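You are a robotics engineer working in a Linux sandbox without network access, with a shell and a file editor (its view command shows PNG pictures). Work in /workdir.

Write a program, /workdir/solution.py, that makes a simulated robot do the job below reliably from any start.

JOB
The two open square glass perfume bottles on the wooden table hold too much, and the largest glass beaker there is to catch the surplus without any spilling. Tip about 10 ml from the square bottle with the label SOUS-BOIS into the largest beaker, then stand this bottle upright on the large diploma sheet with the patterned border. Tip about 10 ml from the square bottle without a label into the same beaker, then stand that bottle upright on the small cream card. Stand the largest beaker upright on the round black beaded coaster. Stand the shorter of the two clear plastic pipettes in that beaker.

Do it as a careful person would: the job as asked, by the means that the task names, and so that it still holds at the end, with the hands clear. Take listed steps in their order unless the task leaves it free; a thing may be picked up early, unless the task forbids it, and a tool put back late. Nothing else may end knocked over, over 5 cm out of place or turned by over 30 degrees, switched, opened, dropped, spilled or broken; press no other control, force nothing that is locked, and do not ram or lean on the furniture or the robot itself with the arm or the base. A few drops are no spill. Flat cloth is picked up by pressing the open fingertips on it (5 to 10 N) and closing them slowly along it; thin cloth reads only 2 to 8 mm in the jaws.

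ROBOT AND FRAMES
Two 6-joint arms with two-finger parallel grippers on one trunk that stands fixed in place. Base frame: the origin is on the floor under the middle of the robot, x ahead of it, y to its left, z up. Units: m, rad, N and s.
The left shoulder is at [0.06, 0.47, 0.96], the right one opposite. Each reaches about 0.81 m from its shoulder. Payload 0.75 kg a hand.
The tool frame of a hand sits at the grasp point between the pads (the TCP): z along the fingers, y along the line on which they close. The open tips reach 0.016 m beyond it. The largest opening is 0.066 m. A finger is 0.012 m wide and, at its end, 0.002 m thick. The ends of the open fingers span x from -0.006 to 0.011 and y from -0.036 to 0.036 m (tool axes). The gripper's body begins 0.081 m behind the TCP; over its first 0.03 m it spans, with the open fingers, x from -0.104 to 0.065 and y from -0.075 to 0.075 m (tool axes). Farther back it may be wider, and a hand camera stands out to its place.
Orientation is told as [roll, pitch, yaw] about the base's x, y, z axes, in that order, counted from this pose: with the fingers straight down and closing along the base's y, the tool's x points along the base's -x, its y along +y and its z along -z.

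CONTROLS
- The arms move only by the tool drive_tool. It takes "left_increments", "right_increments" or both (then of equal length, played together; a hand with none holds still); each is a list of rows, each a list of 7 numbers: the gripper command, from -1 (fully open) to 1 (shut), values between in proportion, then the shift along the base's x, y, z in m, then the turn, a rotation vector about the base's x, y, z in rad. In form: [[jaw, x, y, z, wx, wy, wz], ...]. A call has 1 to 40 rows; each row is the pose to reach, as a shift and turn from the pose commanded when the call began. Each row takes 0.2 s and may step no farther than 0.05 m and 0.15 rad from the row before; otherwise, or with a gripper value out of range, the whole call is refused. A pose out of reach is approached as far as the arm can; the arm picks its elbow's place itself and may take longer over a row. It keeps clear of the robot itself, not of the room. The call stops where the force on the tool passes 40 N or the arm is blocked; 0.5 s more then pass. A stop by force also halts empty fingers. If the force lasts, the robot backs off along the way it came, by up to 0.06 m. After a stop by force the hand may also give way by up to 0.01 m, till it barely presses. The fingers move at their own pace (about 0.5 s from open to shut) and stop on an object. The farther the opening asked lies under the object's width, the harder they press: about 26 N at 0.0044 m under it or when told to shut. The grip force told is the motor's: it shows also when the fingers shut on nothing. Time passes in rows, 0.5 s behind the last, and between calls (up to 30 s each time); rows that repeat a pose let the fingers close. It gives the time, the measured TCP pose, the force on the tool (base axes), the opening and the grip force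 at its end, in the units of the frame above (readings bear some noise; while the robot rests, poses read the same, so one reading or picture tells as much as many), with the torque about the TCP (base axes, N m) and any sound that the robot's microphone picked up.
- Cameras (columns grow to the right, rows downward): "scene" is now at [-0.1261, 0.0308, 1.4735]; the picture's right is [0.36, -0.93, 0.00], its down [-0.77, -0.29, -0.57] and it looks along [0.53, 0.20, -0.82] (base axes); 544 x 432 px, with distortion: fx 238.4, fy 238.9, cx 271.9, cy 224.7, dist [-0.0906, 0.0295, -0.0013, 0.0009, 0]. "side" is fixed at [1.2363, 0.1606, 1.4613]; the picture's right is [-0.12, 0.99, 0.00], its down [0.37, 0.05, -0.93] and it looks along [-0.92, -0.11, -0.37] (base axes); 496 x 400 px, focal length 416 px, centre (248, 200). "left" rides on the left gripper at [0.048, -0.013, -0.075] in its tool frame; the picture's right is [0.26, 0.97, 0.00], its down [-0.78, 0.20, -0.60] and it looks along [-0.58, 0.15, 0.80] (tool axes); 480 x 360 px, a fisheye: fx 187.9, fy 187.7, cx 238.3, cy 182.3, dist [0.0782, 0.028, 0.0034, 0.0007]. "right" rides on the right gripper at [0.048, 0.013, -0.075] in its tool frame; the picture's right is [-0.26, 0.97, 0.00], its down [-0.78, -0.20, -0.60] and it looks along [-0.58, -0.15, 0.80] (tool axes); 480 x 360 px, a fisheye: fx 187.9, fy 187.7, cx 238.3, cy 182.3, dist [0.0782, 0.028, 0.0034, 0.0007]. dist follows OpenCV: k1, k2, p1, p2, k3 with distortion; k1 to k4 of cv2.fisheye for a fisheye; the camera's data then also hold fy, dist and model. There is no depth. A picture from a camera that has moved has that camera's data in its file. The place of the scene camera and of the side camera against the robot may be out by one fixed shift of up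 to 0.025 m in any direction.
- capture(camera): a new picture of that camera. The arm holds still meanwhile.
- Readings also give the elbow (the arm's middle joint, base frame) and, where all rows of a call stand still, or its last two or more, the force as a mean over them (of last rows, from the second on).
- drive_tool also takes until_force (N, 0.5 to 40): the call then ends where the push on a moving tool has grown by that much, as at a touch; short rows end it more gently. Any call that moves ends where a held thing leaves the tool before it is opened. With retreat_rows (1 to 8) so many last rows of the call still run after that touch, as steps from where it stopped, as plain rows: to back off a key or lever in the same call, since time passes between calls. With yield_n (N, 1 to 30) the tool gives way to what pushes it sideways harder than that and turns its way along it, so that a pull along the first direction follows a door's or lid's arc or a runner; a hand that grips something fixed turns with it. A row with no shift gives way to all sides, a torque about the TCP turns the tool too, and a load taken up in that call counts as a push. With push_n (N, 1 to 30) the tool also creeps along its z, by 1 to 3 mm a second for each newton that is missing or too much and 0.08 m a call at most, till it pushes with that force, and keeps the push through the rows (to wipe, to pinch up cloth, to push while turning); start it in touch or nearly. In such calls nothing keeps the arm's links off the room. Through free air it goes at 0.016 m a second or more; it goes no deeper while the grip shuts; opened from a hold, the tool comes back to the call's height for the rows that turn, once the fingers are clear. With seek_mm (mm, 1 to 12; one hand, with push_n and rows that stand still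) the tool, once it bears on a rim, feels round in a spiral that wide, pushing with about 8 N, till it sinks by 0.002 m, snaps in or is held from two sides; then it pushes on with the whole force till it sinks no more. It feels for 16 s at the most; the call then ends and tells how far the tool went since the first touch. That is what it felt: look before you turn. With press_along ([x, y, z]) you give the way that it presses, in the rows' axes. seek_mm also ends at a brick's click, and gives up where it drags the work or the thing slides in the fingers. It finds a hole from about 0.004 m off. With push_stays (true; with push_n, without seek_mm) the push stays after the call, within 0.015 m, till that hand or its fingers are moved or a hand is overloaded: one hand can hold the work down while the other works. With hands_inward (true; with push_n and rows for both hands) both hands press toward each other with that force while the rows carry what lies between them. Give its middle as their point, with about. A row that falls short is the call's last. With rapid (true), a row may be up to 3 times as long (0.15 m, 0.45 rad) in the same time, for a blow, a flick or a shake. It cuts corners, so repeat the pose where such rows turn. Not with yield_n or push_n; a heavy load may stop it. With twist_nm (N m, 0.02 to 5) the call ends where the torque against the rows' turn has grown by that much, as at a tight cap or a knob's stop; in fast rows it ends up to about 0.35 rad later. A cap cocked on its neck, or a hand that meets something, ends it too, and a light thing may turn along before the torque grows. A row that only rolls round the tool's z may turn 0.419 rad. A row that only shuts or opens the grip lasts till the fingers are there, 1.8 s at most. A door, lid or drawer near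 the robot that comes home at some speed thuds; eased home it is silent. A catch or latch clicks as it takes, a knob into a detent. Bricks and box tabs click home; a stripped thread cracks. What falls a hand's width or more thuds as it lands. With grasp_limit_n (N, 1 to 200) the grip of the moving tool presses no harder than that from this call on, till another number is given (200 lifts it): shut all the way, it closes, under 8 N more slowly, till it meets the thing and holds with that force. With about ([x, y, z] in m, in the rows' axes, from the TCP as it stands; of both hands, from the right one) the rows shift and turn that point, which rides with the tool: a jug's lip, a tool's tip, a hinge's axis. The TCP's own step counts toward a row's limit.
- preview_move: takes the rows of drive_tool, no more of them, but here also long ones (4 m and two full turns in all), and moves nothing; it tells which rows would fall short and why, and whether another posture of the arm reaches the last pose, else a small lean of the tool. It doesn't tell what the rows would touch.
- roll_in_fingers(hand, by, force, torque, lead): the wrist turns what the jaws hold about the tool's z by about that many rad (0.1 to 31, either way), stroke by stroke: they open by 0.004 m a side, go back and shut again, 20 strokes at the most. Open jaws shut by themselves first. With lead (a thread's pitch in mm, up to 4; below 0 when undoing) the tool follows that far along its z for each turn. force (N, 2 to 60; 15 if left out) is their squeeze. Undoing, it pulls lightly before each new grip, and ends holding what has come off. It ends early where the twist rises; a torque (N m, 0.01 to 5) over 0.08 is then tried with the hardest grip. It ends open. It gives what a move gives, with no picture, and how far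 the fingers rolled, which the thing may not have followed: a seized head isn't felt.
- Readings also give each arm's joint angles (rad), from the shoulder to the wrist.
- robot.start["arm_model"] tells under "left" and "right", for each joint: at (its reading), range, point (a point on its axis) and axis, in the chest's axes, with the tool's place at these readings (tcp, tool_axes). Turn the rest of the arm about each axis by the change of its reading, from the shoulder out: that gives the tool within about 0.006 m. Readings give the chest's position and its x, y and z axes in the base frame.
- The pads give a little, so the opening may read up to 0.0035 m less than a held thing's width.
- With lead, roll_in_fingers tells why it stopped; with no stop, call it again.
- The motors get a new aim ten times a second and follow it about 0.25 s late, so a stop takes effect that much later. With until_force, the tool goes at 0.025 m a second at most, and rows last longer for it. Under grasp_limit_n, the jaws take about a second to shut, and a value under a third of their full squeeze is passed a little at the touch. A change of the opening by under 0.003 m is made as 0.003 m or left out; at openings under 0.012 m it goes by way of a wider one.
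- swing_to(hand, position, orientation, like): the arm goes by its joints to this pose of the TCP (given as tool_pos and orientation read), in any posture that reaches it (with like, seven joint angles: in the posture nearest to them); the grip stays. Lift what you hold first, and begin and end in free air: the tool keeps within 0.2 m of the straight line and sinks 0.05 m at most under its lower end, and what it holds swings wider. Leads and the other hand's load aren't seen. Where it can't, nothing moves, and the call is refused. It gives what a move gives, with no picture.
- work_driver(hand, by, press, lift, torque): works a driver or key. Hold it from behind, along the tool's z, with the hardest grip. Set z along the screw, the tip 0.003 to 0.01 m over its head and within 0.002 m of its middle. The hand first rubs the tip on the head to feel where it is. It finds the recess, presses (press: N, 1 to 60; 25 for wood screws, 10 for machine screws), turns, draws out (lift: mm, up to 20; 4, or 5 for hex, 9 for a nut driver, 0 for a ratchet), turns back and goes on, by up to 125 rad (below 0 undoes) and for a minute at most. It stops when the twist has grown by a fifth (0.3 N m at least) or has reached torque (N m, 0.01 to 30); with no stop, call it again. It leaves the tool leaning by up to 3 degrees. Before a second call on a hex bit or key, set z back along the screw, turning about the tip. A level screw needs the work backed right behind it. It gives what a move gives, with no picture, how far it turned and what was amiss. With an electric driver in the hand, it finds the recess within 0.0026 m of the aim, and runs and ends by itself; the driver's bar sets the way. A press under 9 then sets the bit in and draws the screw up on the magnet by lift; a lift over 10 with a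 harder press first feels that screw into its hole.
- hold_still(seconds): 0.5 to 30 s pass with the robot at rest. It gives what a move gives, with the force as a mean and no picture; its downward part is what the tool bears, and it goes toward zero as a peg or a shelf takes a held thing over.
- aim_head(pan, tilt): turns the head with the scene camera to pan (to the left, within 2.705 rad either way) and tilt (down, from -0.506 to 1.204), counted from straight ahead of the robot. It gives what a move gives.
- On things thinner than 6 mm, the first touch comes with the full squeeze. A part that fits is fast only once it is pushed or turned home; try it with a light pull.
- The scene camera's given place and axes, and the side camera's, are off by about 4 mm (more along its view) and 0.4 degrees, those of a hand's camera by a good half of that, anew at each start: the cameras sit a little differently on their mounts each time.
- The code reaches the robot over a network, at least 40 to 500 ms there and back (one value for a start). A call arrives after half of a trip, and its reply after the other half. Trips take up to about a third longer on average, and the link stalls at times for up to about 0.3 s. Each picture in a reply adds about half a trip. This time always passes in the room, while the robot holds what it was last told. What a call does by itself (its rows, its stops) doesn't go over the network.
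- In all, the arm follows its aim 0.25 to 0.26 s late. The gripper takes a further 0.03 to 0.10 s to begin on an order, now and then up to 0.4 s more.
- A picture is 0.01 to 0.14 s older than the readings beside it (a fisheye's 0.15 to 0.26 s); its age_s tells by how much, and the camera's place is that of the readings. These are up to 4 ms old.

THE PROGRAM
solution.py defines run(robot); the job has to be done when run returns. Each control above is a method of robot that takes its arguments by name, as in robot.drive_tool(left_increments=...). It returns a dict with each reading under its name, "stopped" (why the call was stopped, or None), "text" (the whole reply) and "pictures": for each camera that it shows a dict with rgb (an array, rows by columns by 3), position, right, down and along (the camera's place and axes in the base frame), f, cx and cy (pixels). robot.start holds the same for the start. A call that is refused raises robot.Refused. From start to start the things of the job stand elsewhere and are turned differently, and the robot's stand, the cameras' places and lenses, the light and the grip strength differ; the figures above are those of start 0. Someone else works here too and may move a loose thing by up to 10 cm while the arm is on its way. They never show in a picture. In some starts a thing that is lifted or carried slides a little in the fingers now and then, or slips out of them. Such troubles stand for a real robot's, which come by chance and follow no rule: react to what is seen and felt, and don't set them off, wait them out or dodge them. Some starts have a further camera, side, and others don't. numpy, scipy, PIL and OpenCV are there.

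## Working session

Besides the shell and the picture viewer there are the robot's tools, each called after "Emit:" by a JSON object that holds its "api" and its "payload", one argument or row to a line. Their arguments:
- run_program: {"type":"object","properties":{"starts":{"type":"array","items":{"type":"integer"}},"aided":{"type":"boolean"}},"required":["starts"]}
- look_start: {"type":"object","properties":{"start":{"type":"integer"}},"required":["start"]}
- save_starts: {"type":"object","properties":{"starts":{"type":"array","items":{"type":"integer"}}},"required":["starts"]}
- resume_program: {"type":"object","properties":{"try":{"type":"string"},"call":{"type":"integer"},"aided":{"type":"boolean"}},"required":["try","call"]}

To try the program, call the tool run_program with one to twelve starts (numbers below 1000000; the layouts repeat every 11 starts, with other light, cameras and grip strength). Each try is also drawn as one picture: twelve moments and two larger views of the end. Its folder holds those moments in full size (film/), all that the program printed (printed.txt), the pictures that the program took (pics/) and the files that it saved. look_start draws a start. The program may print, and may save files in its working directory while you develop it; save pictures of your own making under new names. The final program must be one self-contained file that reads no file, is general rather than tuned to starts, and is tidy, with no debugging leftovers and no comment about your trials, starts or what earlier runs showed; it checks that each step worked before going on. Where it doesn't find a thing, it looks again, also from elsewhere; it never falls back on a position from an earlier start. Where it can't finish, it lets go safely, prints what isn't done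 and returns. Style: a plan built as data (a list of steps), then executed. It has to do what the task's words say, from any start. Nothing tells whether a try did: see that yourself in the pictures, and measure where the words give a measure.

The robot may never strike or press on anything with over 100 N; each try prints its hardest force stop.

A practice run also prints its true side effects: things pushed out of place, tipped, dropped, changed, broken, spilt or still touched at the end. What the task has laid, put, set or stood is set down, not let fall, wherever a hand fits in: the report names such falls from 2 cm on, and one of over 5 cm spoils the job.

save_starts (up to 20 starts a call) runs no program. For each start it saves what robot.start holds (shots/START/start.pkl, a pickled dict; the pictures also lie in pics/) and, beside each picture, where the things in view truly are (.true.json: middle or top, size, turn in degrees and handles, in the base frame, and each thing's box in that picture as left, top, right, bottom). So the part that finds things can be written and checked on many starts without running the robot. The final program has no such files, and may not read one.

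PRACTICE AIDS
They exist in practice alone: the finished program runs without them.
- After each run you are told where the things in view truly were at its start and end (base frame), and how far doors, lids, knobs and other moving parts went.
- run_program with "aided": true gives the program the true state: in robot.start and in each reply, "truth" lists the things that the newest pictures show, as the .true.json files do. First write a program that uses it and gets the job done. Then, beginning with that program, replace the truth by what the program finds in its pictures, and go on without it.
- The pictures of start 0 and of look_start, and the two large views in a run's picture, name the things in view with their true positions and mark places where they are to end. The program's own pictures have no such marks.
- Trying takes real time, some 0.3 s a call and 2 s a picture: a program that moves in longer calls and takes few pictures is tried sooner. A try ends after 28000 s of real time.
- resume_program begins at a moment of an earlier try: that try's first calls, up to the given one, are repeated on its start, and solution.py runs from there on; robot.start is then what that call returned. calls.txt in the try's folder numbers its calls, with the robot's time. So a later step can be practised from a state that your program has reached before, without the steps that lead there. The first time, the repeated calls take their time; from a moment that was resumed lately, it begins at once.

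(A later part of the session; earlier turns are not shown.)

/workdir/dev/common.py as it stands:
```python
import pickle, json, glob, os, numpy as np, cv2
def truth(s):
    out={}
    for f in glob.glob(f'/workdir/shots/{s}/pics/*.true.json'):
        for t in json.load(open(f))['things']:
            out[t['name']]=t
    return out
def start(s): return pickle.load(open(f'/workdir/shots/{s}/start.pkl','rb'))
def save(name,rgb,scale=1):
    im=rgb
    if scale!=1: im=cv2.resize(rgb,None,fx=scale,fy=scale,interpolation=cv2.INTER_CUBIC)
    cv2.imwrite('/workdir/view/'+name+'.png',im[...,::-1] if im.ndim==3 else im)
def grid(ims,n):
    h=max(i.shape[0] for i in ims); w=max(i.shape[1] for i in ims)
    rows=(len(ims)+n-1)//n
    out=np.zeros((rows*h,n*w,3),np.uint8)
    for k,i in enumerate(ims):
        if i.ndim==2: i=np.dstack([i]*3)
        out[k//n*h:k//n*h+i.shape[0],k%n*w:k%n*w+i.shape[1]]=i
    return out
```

View /workdir/view/a.png

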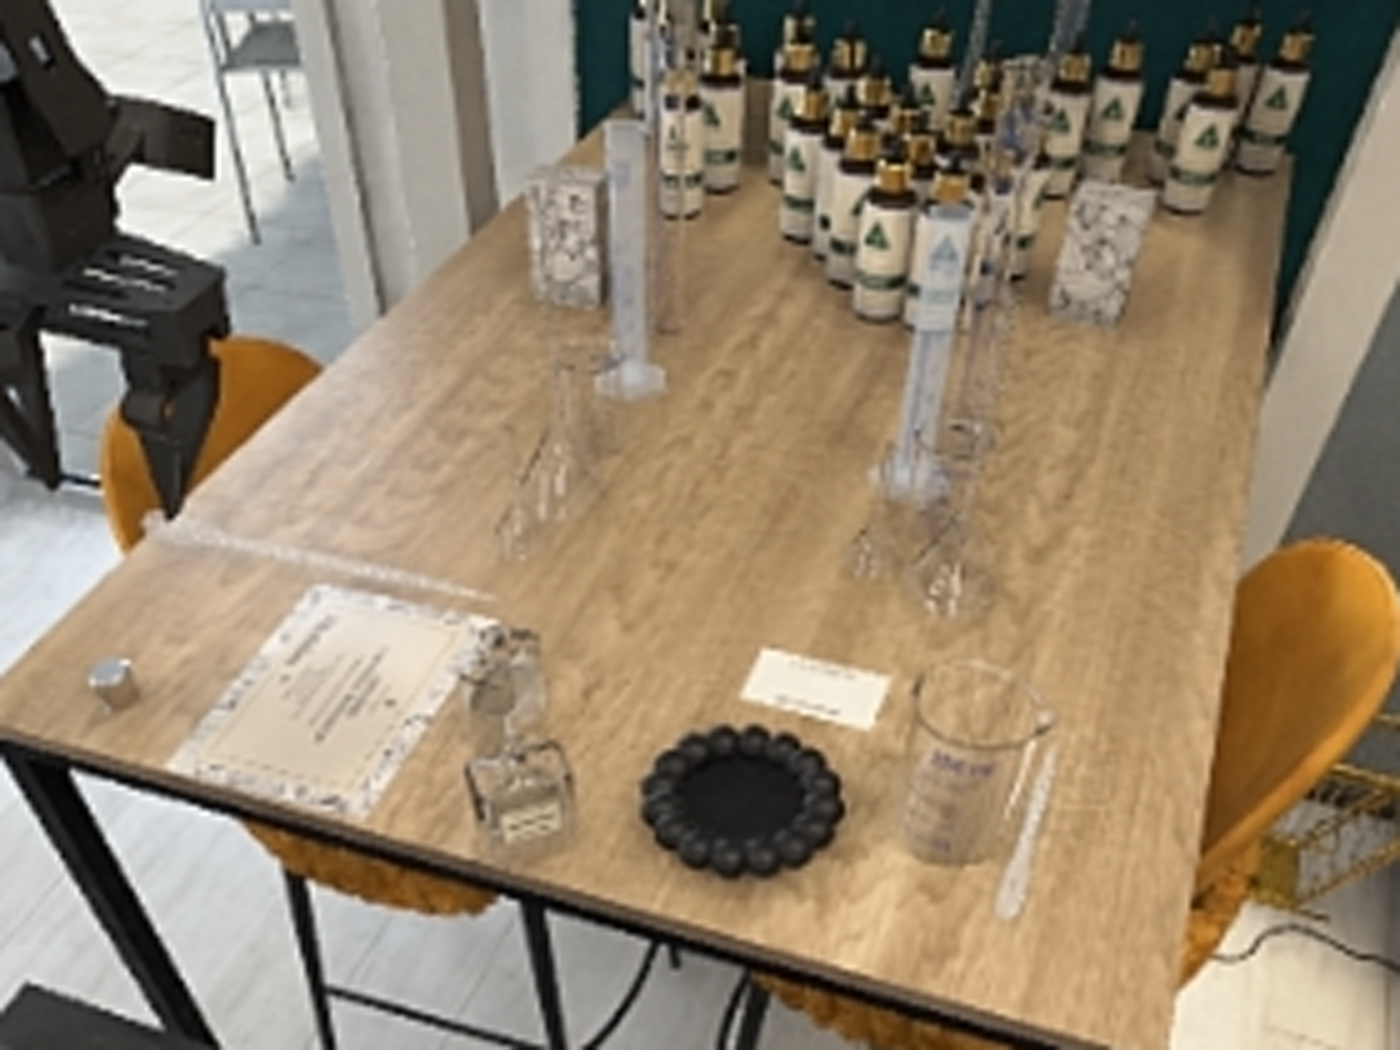

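View /workdir/view/b.png

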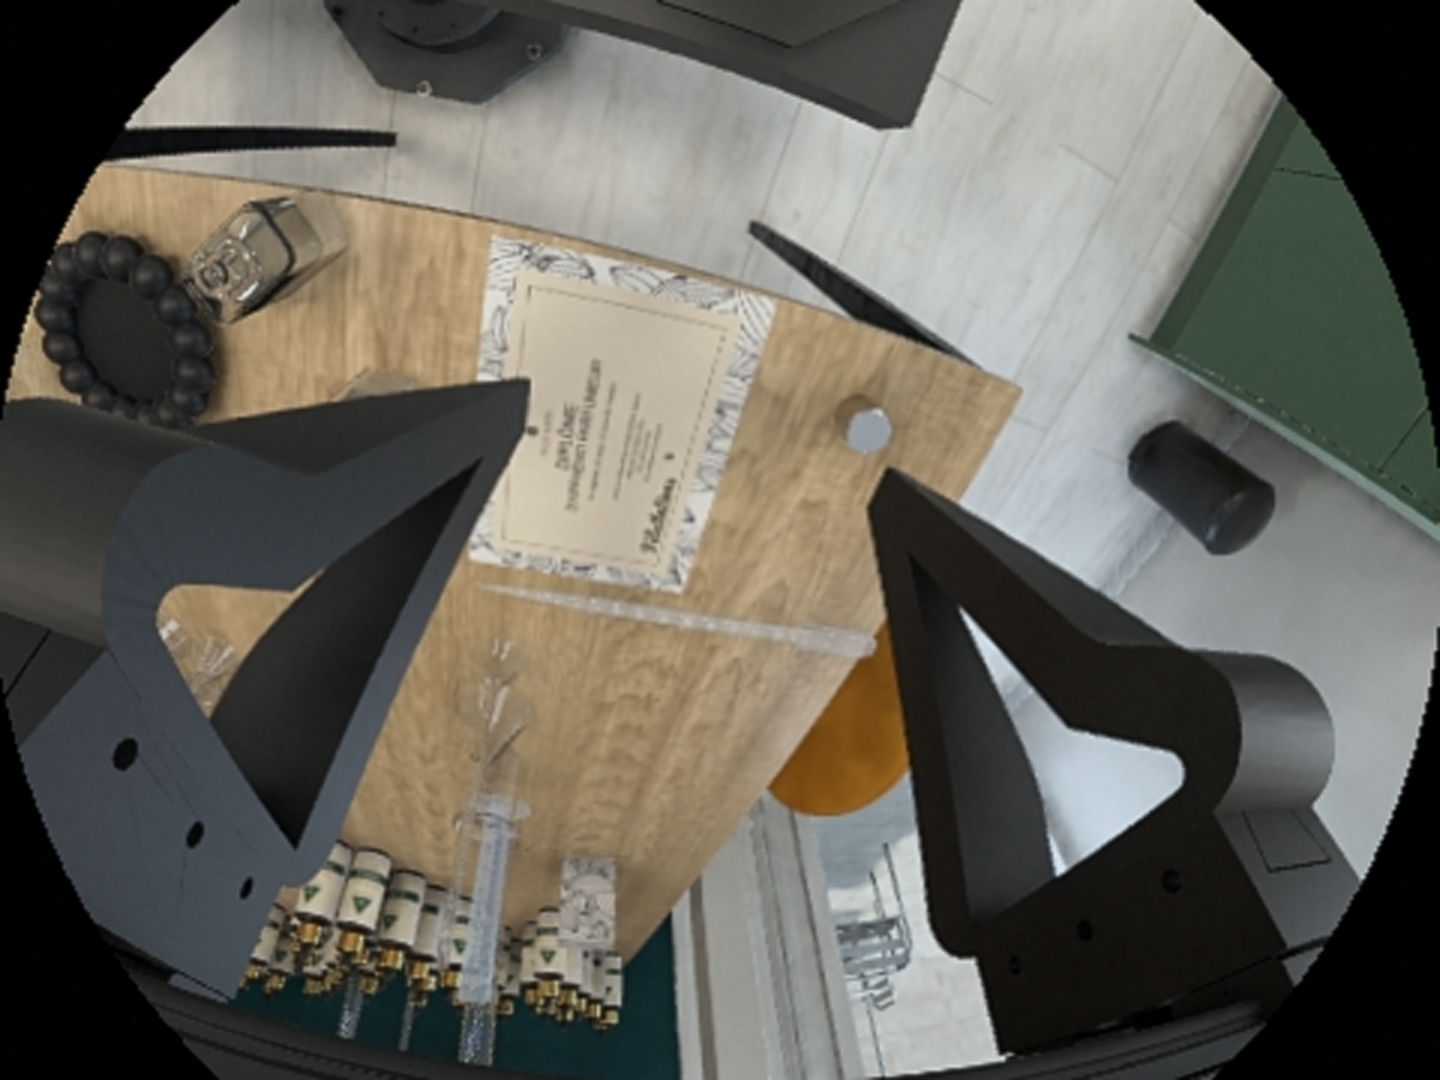

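View /workdir/view/c.png

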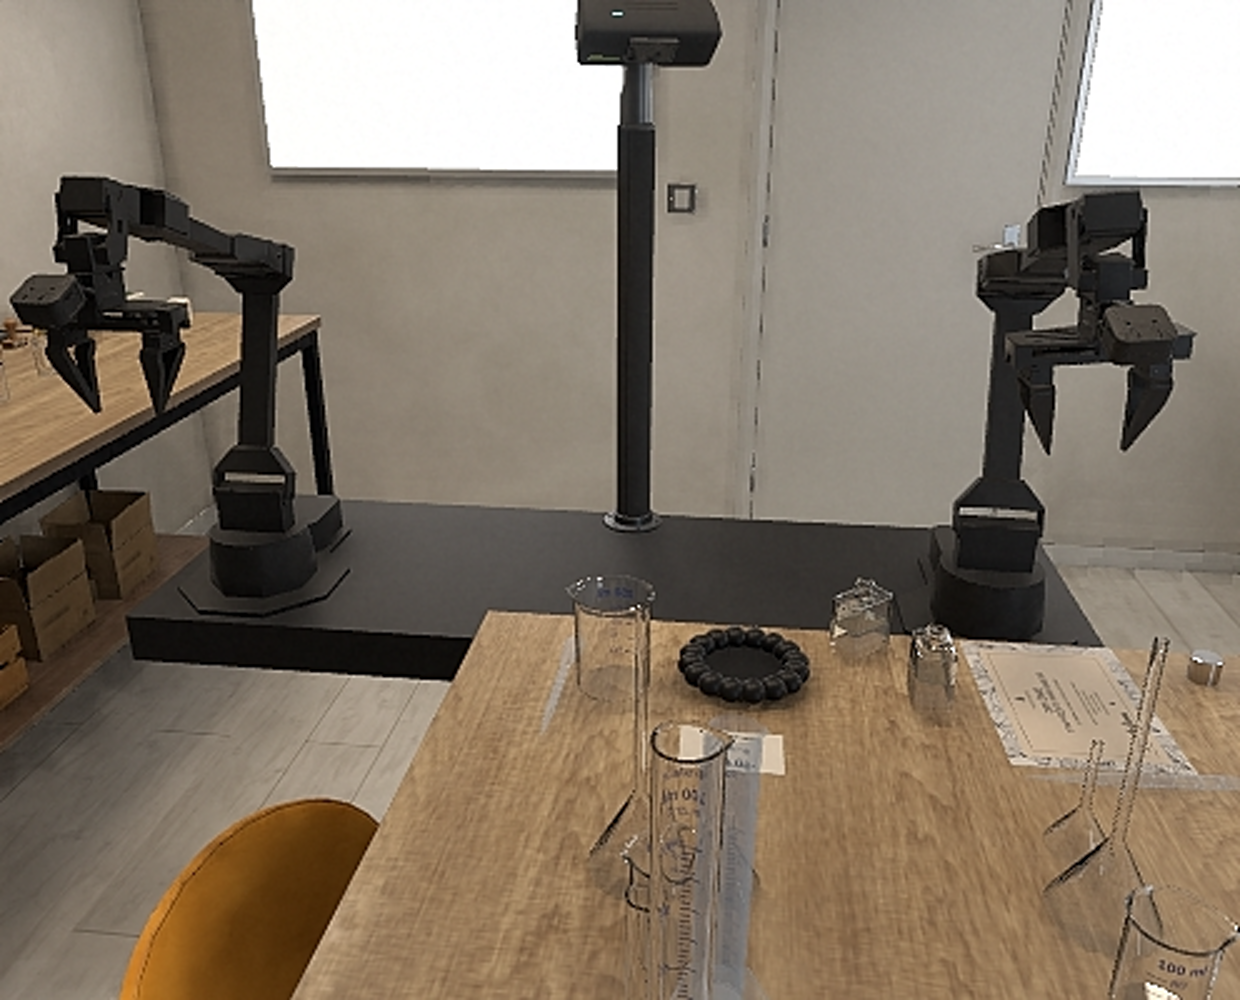

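View /workdir/view/g.png

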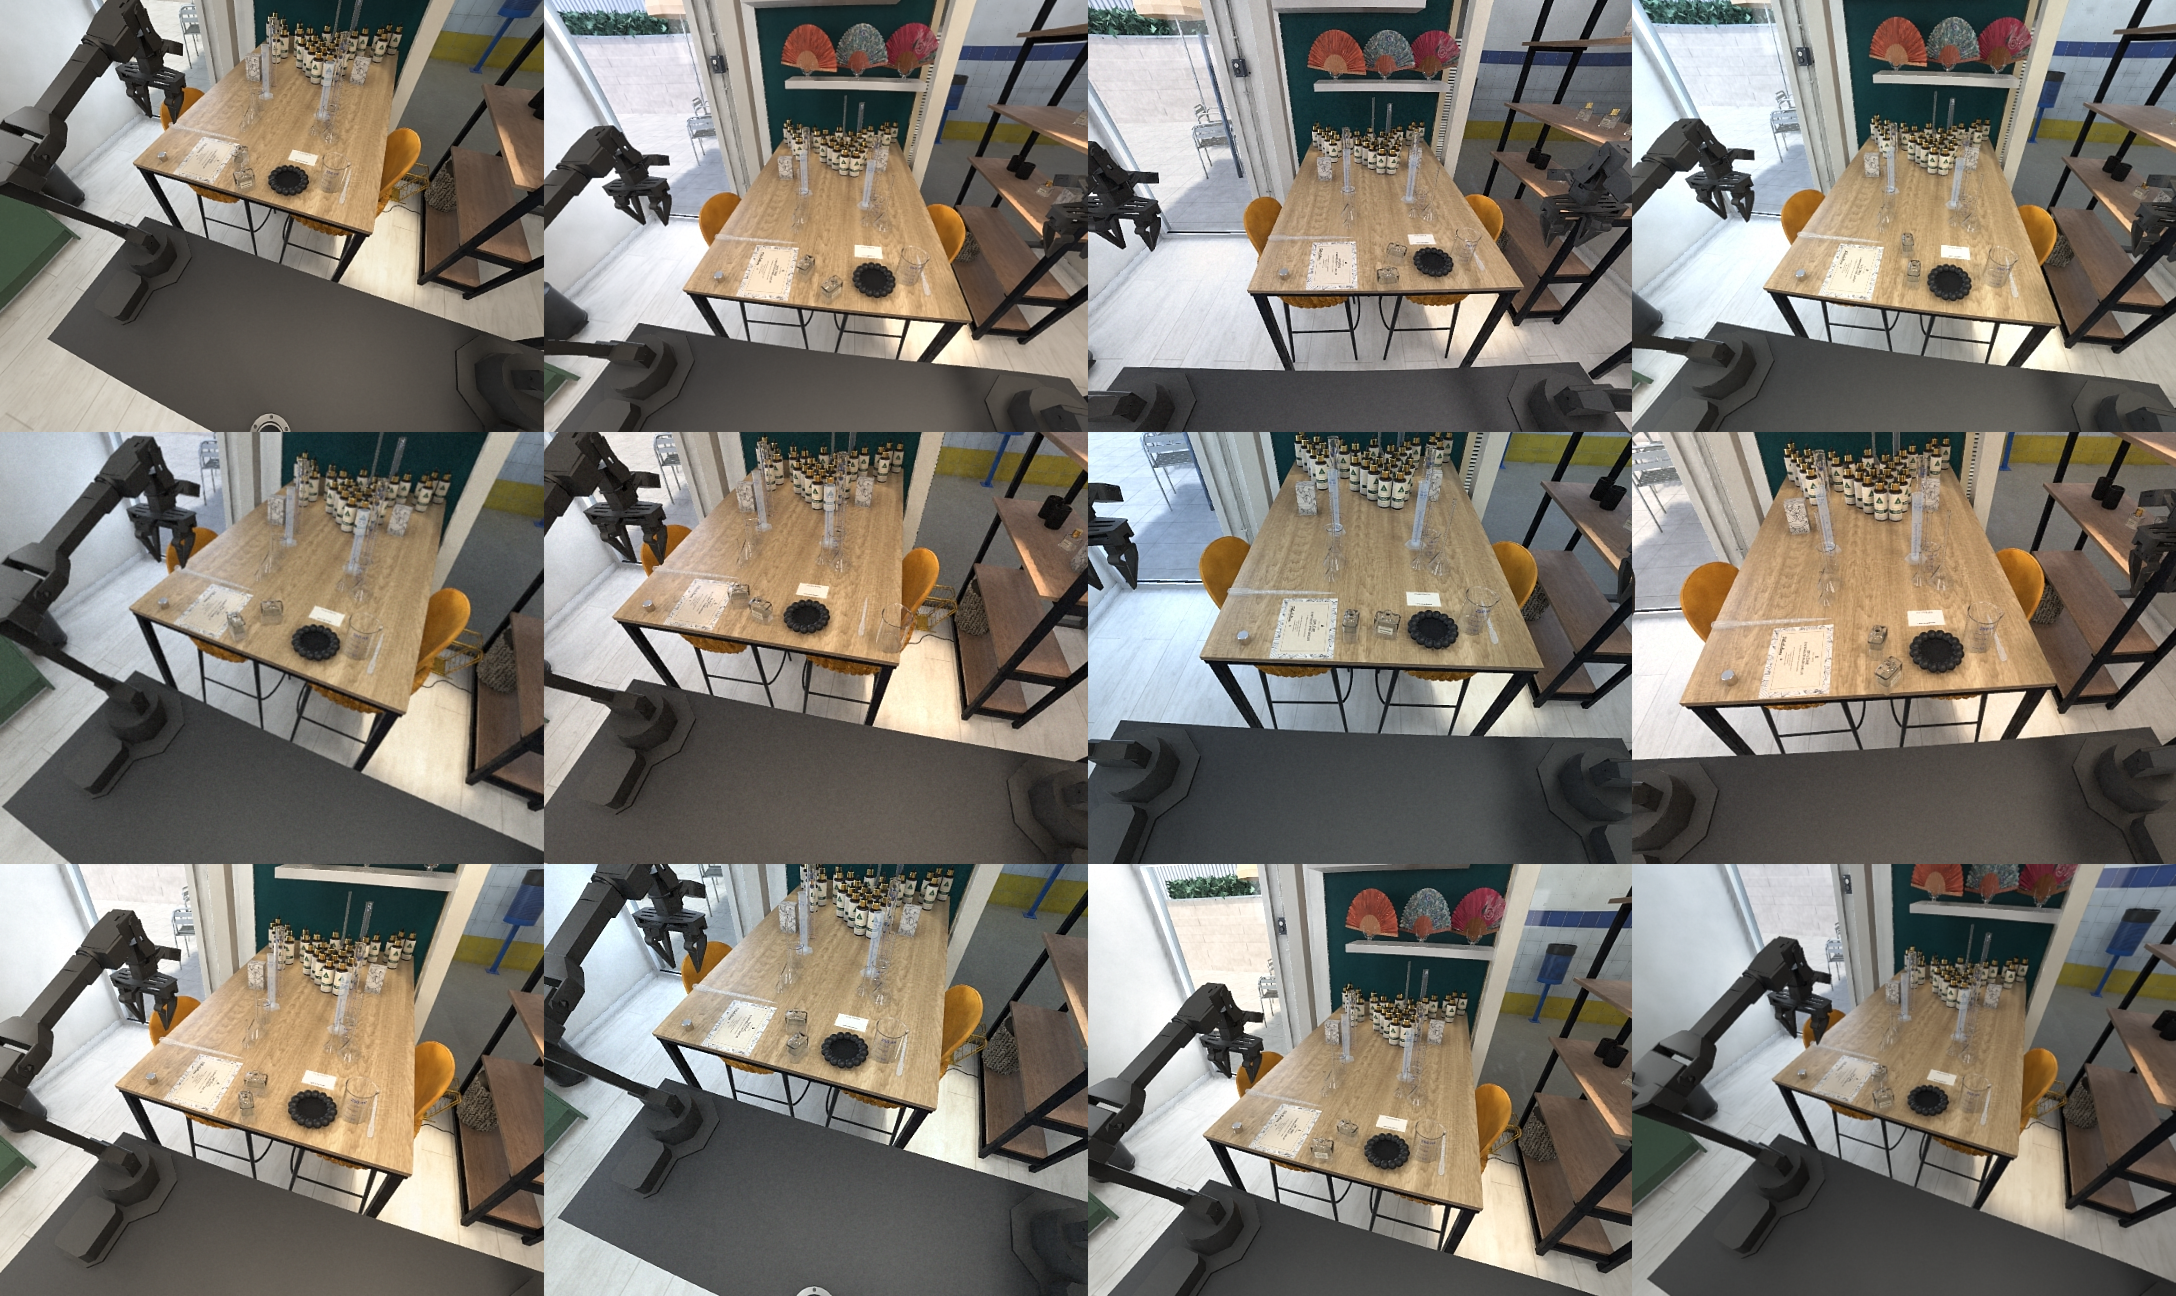

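```bash
cd /workdir; cat > solution.py <<'EOF'
import numpy as np, os, sys, time, pickle
from scipy.spatial.transform import Rotation as Rot
R0=np.diag([-1.,1,-1])
def tool_R(az,pitch,roll=0):
    z=np.array([np.cos(az)*np.cos(pitch),np.sin(az)*np.cos(pitch),-np.sin(pitch)])
    y=np.array([-np.sin(az),np.cos(az),0]); x=np.cross(y,z)
    return np.c_[x,y,z]@Rot.from_rotvec([0,0,roll]).as_matrix()
def run(robot):
    print(os.getcwd(), os.listdir('.'), os.path.exists('/workdir/dev/common.py'))
    print([a for a in dir(robot) if not a.startswith('_')])
    s=robot.start
    print(s.get('truth'))
    cmd={h:(np.array([0.3,0.47 if h=='left' else -0.47,1.16]),R0.copy()) for h in('left','right')}
    def go(h,p,R,jaw=-1):
        p0,Rc=cmd[h]
        rv=Rot.from_matrix(R@Rc.T).as_rotvec(); d=np.array(p)-p0
        n=int(max(np.linalg.norm(d)/0.03,np.linalg.norm(rv)/0.1,1))+1
        rows=[[jaw,*(d*k/n),*(rv*k/n)] for k in range(1,n+1)]
        t=time.time()
        pv=robot.preview_move(**{h+'_increments':rows}); print('PREVIEW',{k:v for k,v in pv.items() if k!='pictures'},time.time()-t)
        t=time.time()
        r=robot.drive_tool(**{h+'_increments':rows})
        print('DRIVE',list(r),list(r['pictures']),time.time()-t); print(r['text'])
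        Rm=Rot.from_euler('xyz',r[h+'_orientation']).as_matrix()@R0
        print('err',np.array(r[h+'_tool_pos'])-p,np.degrees(Rot.from_matrix(Rm@R.T).as_rotvec()))
        cmd[h]=(np.array(p),R)
        t=time.time()
        c=robot.capture(camera=h); print('CAP',list(c),time.time()-t,c['text'][:300]); 
        return c
    go('left',[0.33,0.30,1.12],tool_R(-0.6,1.3))
    go('left',[0.29,0.33,1.05],tool_R(-0.84,0.8))
    c=go('left',[0.285,0.335,0.995],tool_R(-0.84,0.7))
    print(c.get('truth'))
    go('left',[0.27,0.35,1.1],tool_R(-0.84,0.7))
    go('right',[0.37,-0.03,1.12],tool_R(0.9,0.9))
    go('right',[0.37,-0.03,1.02],tool_R(0.9,0.7))
EOF
```

```text
(no output)
```

Emit:
{"api": "run_program", "payload": {
  "starts": [0],
  "aided": true
}}

```text
start 0: the program ran to its end; ended at 17 s after 18 calls; force stops 0; side effects: none; picture: runs/002_start0/film.png
truly, at the start (base frame, m): Sous-Bois perfume bottle middle [0.328, 0.284, 0.975], turned -48.0 degrees; large glass beaker middle [0.427, 0.05, 0.988], turned -90.0 degrees; diploma card middle [0.407, 0.462, 0.94], turned -178.0 degrees; unlabelled perfume bottle middle [0.416, 0.338, 0.975], turned 0.0 degrees; scent test card middle [0.52, 0.16, 0.94], turned -90.0 degrees; beaded black coaster middle [0.394, 0.17, 0.951], turned -176.0 degrees; short plastic pipette middle [0.442, 0.001, 0.945], turned -90.0 degrees; perfume bottle cap middle [0.35, 0.6, 0.952], turned -90.0 degrees; long plastic pipette middle [0.525, 0.546, 0.947], turned -177.0 degrees; small glass funnel middle [0.606, 0.417, 0.985], turned -90.0 degrees; long glass funnel middle [0.675, 0.413, 1.045], turned -90.0 degrees
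truly, at the end (base frame, m): Sous-Bois perfume bottle middle [0.328, 0.284, 0.975], turned -48.0 degrees; large glass beaker middle [0.427, 0.05, 0.988], turned -90.0 degrees; diploma card middle [0.407, 0.462, 0.94], turned -178.0 degrees; unlabelled perfume bottle middle [0.416, 0.338, 0.975], turned 0.0 degrees; scent test card middle [0.52, 0.16, 0.94], turned -90.0 degrees; beaded black coaster middle [0.394, 0.17, 0.951], turned -176.0 degrees; short plastic pipette middle [0.442, 0.001, 0.945], turned -90.0 degrees; perfume bottle cap middle [0.35, 0.6, 0.952], turned -90.0 degrees; long glass funnel middle [0.665, 0.099, 1.043], turned -90.0 degrees; small glass funnel middle [0.675, 0.161, 0.985], turned -90.0 degrees; small glass funnel middle [0.606, 0.417, 0.985], turned -90.0 degrees; long plastic pipette middle [0.525, 0.546, 0.947], turned -177.0 degrees; glass beaker middle [0.735, 0.127, 0.977], turned -80.0 degrees; long glass funnel middle [0.675, 0.413, 1.045], turned -90.0 degrees
, {'name': 'perfume bottle cap', 'centre': [0.35, 0.6, 0.952], 'size': [0.028, 0.028, 0.024], 'yaw': -90.0, 'tilt': 0, 'foot_top_z': [0.94, 0.964]}, {'name': 'long glass funnel', 'centre': [0.665, 0.099, 1.043], 'size': [0.075, 0.071, 0.207], 'yaw': -90.0, 'tilt': 180, 'foot_top_z': [0.94, 1.147]}, {'name': 'small glass funnel', 'centre': [0.606, 0.417, 0.985], 'size': [0.048, 0.045, 0.09], 'yaw': -90.0, 'tilt': 180, 'foot_top_z': [0.94, 1.03]}, {'name': 'long plastic pipette', 'centre': [0.525, 0.546, 0.947], 'size': [0.02, 0.02, 0.299], 'yaw': -177.0, 'tilt': 89, 'foot_top_z': [0.93, 0.963]}, {'name': 'small glass funnel', 'centre': [0.675, 0.161, 0.985], 'size': [0.048, 0.045, 0.09], 'yaw': -90.0, 'tilt': 180, 'foot_top_z': [0.94, 1.03]}, {'name': 'long glass funnel',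 'centre': [0.675, 0.413, 1.045], 'size': [0.075, 0.071, 0.21], 'yaw': -90.0, 'tilt': 180, 'foot_top_z': [0.94, 1.15]}, {'name': 'glass beaker', 'centre': [0.735, 0.127, 0.977], 'size': [0.054, 0.054, 0.073], 'yaw': -80.0, 'tilt': 0, 'foot_top_z': [0.94, 1.013]}]} 0.567094087600708
DRIVE ['stopped', 'text', 'clock', 'left_tool_pos', 'left_orientation', 'left_ft_force', 'left_torque', 'left_finger_gap', 'left_finger_force', 'left_joint angles', 'left_elbow', 'right_tool_pos', 'right_orientation', 'right_ft_force', 'right_torque', 'right_finger_gap', 'right_finger_force', 'right_joint angles', 'right_elbow', "right joints allow a turn about the tool's z of", 'chest position', 'chest axes', 'head pan, tilt', 'truth', 'pictures'] [] 2.003641128540039
clock: 16.1
left_tool_pos: [0.269, 0.3497, 1.094]
left_orientation: [-0.016, -0.861, -0.829]
left_ft_force: [3.9, -1.6, -3.4]
left_torque: [-0.08, -0.2, 0.13]
left_finger_gap: 0.066
left_finger_force: 0.1
left_joint angles: [0.061, -0.866, 0.0, 2.354, 0.658, 1.07, -0.923]
left_elbow: [-0.1301, 0.482, 1.2002]
right_tool_pos: [0.3707, -0.0298, 1.0026]
right_orientation: [-0.005, -0.838, 0.906]
right_ft_force: [10.8, 12.9, 1.2]
right_torque: [-0.19, 0.15, -0.07]
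right_finger_gap: 0.066
right_finger_force: 0.0
right_joint angles: [0.977, 0.176, 0.0, 1.765, -0.161, 0.37, 0.197]
right_elbow: [0.122, -0.3779, 1.2449]
right joints allow a turn about the tool's z of: [2.793, -3.316]
chest position: [-0.0001, 0.0, 0.96]
chest axes: [[1.0, 0.0, 0.0], [0.0, 1.0, 0.0], [0.0, 0.0, 1.0]]
head pan, tilt: [0.363, 0.967]
err [ 0.0007  0.0002 -0.0174] [-1.59193813  1.01591943  0.12767841]
CAP ['stopped', 'text', 'taken', 'truth', 'pictures'] 1.7284817695617676 taken
```

```bash
cd /workdir/runs/002_start0; ls -R . | head -50; cat calls.txt; cut -c1-420 printed.txt | grep -v "^right_\|^left_\|^chest\|^head" 
```

```text
.:
calls.txt
film
film.png
pics
printed.txt
solution.py

./film:
00_0s.png
01_0s.png
02_5s.png
03_5s.png
04_5s.png
05_5s.png
06_14s.png
07_14s.png
08_14s.png
09_14s.png
10_17s.png
11_17s.png

./pics:
000_left.json
000_left.png
000_right.json
000_right.png
000_scene.json
000_scene.png
000_side.json
000_side.png
003_left.json
003_left.png
007_left.json
007_left.png
010_left.json
010_left.png
013_left.json
013_left.png
017_right.json
017_right.png
020_right.json
020_right.png
1 0.3 s preview_move
2 2.4 s drive_tool
3 2.7 s capture
4 3.1 s preview_move
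5 5.0 s drive_tool
6 5.3 s capture
7 5.7 s preview_move
8 7.1 s drive_tool
9 7.4 s capture
10 7.8 s preview_move
11 9.3 s drive_tool
12 9.6 s capture
13 10.0 s preview_move
14 13.8 s drive_tool
15 14.1 s capture
16 14.5 s preview_move
17 16.1 s drive_tool
18 16.4 s capture
/workdir/runs/002_start0 ['.link', 'solution.py', 'printed.txt', 'pics'] True
['Refused', 'start']
[{'name': 'Sous-Bois perfume bottle', 'centre': [0.328, 0.284, 0.975], 'size': [0.058, 0.034, 0.071], 'yaw': -48.0, 'tilt': 0, 'foot_top_z': [0.94, 1.011]}, {'name': 'large glass beaker', 'centre': [0.427, 0.05, 0.988], 'size': [0.072, 0.072, 0.095], 'yaw': -90.0, 'tilt': 0, 'foot_top_z': [0.94, 1.035]}, {'name': 'diploma card', 'centre': [0.407, 0.462, 0.94], 'size': [0.205, 0.147, 0.001], 'yaw': -178.0, 'tilt': 0, 
PREVIEW {'stopped': None, 'text': 'every row is in reach', 'every row is in reach': '', 'truth': [{'name': 'Sous-Bois perfume bottle', 'centre': [0.328, 0.284, 0.975], 'size': [0.058, 0.034, 0.071], 'yaw': -48.0, 'tilt': 0, 'foot_top_z': [0.94, 1.011]}, {'name': 'large glass beaker', 'centre': [0.427, 0.05, 0.988], 'size': [0.072, 0.072, 0.095], 'yaw': -90.0, 'tilt': 0, 'foot_top_z': [0.94, 1.035]}, {'name': 'diploma
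DRIVE ['stopped', 'text', 'clock', 'left_tool_pos', 'left_orientation', 'left_ft_force', 'left_torque', 'left_finger_gap', 'left_finger_force', 'left_joint angles', 'left_elbow', 'right_tool_pos', 'right_orientation', 'right_ft_force', 'right_torque', 'right_finger_gap', 'right_finger_force', 'right_joint angles', 'right_elbow', "left joints allow a turn about the tool's z of", 'chest position', 'chest axes', 'head p
clock: 2.4
left joints allow a turn about the tool's z of: [2.967, -2.967]
err [-0.0005  0.0015  0.0011] [0.09463423 0.33697202 0.54262299]
CAP ['stopped', 'text', 'taken', 'truth', 'pictures'] 2.02331805229187 taken
PREVIEW {'stopped': None, 'text': 'every row is in reach', 'every row is in reach': '', 'truth': [{'name': 'Sous-Bois perfume bottle', 'centre': [0.328, 0.284, 0.975], 'size': [0.058, 0.034, 0.071], 'yaw': -48.0, 'tilt': 0, 'foot_top_z': [0.94, 1.011]}, {'name': 'large glass beaker', 'centre': [0.427, 0.05, 0.988], 'size': [0.072, 0.072, 0.095], 'yaw': -90.0, 'tilt': 0, 'foot_top_z': [0.94, 1.035]}, {'name': 'diploma
DRIVE ['stopped', 'text', 'clock', 'left_tool_pos', 'left_orientation', 'left_ft_force', 'left_torque', 'left_finger_gap', 'left_finger_force', 'left_joint angles', 'left_elbow', 'right_tool_pos', 'right_orientation', 'right_ft_force', 'right_torque', 'right_finger_gap', 'right_finger_force', 'right_joint angles', 'right_elbow', "left joints allow a turn about the tool's z of", 'chest position', 'chest axes', 'head p
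clock: 5.0
left joints allow a turn about the tool's z of: [2.269, -3.84]
err [ 3.e-04 -1.e-04 -3.e-03] [ 0.50928382  0.95891234 -0.24137603]
CAP ['stopped', 'text', 'taken', 'truth', 'pictures'] 2.746497631072998 taken
PREVIEW {'stopped': None, 'text': 'every row is in reach', 'every row is in reach': '', 'truth': [{'name': 'Sous-Bois perfume bottle', 'centre': [0.328, 0.284, 0.975], 'size': [0.058, 0.034, 0.071], 'yaw': -48.0, 'tilt': 0, 'foot_top_z': [0.94, 1.011]}, {'name': 'large glass beaker', 'centre': [0.427, 0.05, 0.988], 'size': [0.072, 0.072, 0.095], 'yaw': -90.0, 'tilt': 0, 'foot_top_z': [0.94, 1.035]}, {'name': 'diploma
DRIVE ['stopped', 'text', 'clock', 'left_tool_pos', 'left_orientation', 'left_ft_force', 'left_torque', 'left_finger_gap', 'left_finger_force', 'left_joint angles', 'left_elbow', 'right_tool_pos', 'right_orientation', 'right_ft_force', 'right_torque', 'right_finger_gap', 'right_finger_force', 'right_joint angles', 'right_elbow', "left joints allow a turn about the tool's z of", 'chest position', 'chest axes', 'head p
clock: 7.1
left joints allow a turn about the tool's z of: [1.745, -4.189]
err [-0.0003  0.0003 -0.0011] [0.11545163 0.45343129 0.03789635]
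CAP ['stopped', 'text', 'taken', 'truth', 'pictures'] 1.8447411060333252 taken
[{'name': 'Sous-Bois perfume bottle', 'centre': [0.328, 0.284, 0.975], 'size': [0.058, 0.034, 0.071], 'yaw': -48.0, 'tilt': 0, 'foot_top_z': [0.94, 1.011]}, {'name': 'large glass beaker', 'centre': [0.427, 0.05, 0.988], 'size': [0.072, 0.072, 0.095], 'yaw': -90.0, 'tilt': 0, 'foot_top_z': [0.94, 1.035]}, {'name': 'diploma card', 'centre': [0.407, 0.462, 0.94], 'size': [0.205, 0.147, 0.001], 'yaw': -178.0, 'tilt': 0, 
PREVIEW {'stopped': None, 'text': 'every row is in reach', 'every row is in reach': '', 'truth': [{'name': 'Sous-Bois perfume bottle', 'centre': [0.328, 0.284, 0.975], 'size': [0.058, 0.034, 0.071], 'yaw': -48.0, 'tilt': 0, 'foot_top_z': [0.94, 1.011]}, {'name': 'large glass beaker', 'centre': [0.427, 0.05, 0.988], 'size': [0.072, 0.072, 0.095], 'yaw': -90.0, 'tilt': 0, 'foot_top_z': [0.94, 1.035]}, {'name': 'diploma
DRIVE ['stopped', 'text', 'clock', 'left_tool_pos', 'left_orientation', 'left_ft_force', 'left_torque', 'left_finger_gap', 'left_finger_force', 'left_joint angles', 'left_elbow', 'right_tool_pos', 'right_orientation', 'right_ft_force', 'right_torque', 'right_finger_gap', 'right_finger_force', 'right_joint angles', 'right_elbow', "left joints allow a turn about the tool's z of", 'chest position', 'chest axes', 'head p
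clock: 9.3
left joints allow a turn about the tool's z of: [2.094, -3.84]
err [-0.0009 -0.0009 -0.009 ] [-2.59744764e-02  1.03215267e+00  1.02336413e-03]
CAP ['stopped', 'text', 'taken', 'truth', 'pictures'] 1.7656021118164062 taken
PREVIEW {'stopped': None, 'text': 'every row is in reach', 'every row is in reach': '', 'truth': [{'name': 'Sous-Bois perfume bottle', 'centre': [0.328, 0.284, 0.975], 'size': [0.058, 0.034, 0.071], 'yaw': -48.0, 'tilt': 0, 'foot_top_z': [0.94, 1.011]}, {'name': 'large glass beaker', 'centre': [0.427, 0.05, 0.988], 'size': [0.072, 0.072, 0.095], 'yaw': -90.0, 'tilt': 0, 'foot_top_z': [0.94, 1.035]}, {'name': 'diploma
DRIVE ['stopped', 'text', 'clock', 'left_tool_pos', 'left_orientation', 'left_ft_force', 'left_torque', 'left_finger_gap', 'left_finger_force', 'left_joint angles', 'left_elbow', 'right_tool_pos', 'right_orientation', 'right_ft_force', 'right_torque', 'right_finger_gap', 'right_finger_force', 'right_joint angles', 'right_elbow', "right joints allow a turn about the tool's z of", 'chest position', 'chest axes', 'head 
clock: 13.8
right joints allow a turn about the tool's z of: [2.967, -3.142]
err [-0.0022 -0.0038 -0.0075] [-0.94217786  0.63797089 -0.52869162]
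CAP ['stopped', 'text', 'taken', 'truth', 'pictures'] 2.7319142818450928 taken
PREVIEW {'stopped': None, 'text': 'every row is in reach', 'every row is in reach': '', 'truth': [{'name': 'Sous-Bois perfume bottle', 'centre': [0.328, 0.284, 0.975], 'size': [0.058, 0.034, 0.071], 'yaw': -48.0, 'tilt': 0, 'foot_top_z': [0.94, 1.011]}, {'name': 'large glass beaker', 'centre': [0.427, 0.05, 0.988], 'size': [0.072, 0.072, 0.095], 'yaw': -90.0, 'tilt': 0, 'foot_top_z': [0.94, 1.035]}, {'name': 'diploma
DRIVE ['stopped', 'text', 'clock', 'left_tool_pos', 'left_orientation', 'left_ft_force', 'left_torque', 'left_finger_gap', 'left_finger_force', 'left_joint angles', 'left_elbow', 'right_tool_pos', 'right_orientation', 'right_ft_force', 'right_torque', 'right_finger_gap', 'right_finger_force', 'right_joint angles', 'right_elbow', "right joints allow a turn about the tool's z of", 'chest position', 'chest axes', 'head 
clock: 16.1
right joints allow a turn about the tool's z of: [2.793, -3.316]
err [ 0.0007  0.0002 -0.0174] [-1.59193813  1.01591943  0.12767841]
CAP ['stopped', 'text', 'taken', 'truth', 'pictures'] 1.7284817695617676 taken
```

View /workdir/runs/002_start0/film.png

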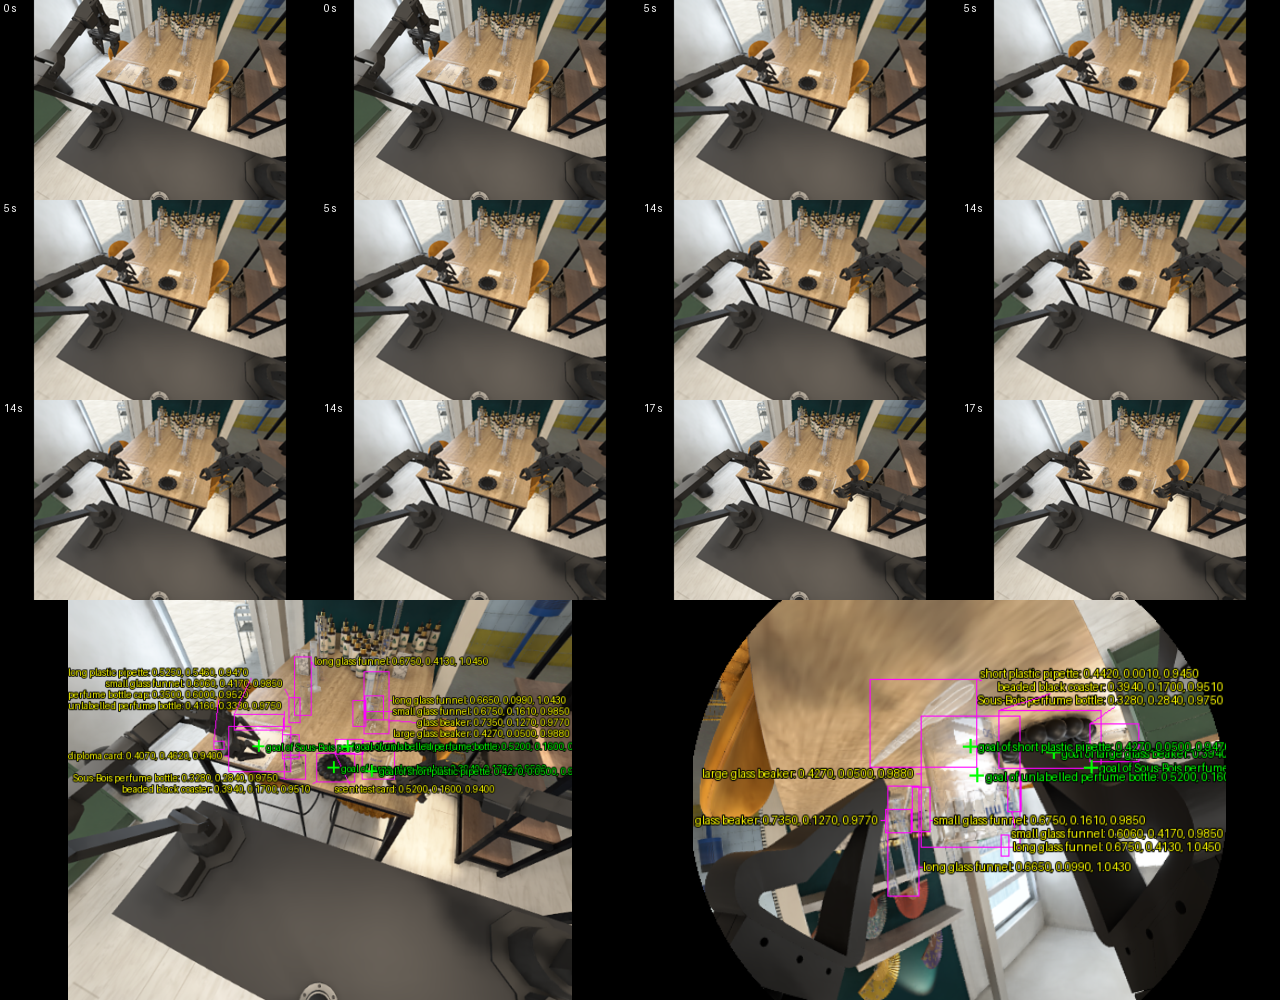

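```bash
cd /workdir/dev; python3 -c "
from common import *
ims=[cv2.imread('/workdir/runs/002_start0/pics/'+n+'.png')[::-1,::-1,::-1] for n in ['003_left','007_left','010_left','013_left','017_right','020_right']]
save('a',grid(ims[:4],2),2)
save('b',grid(ims[4:],2),2)
save('c',ims[2][60:300,100:380],5)
"
```

```text
(no output)
```

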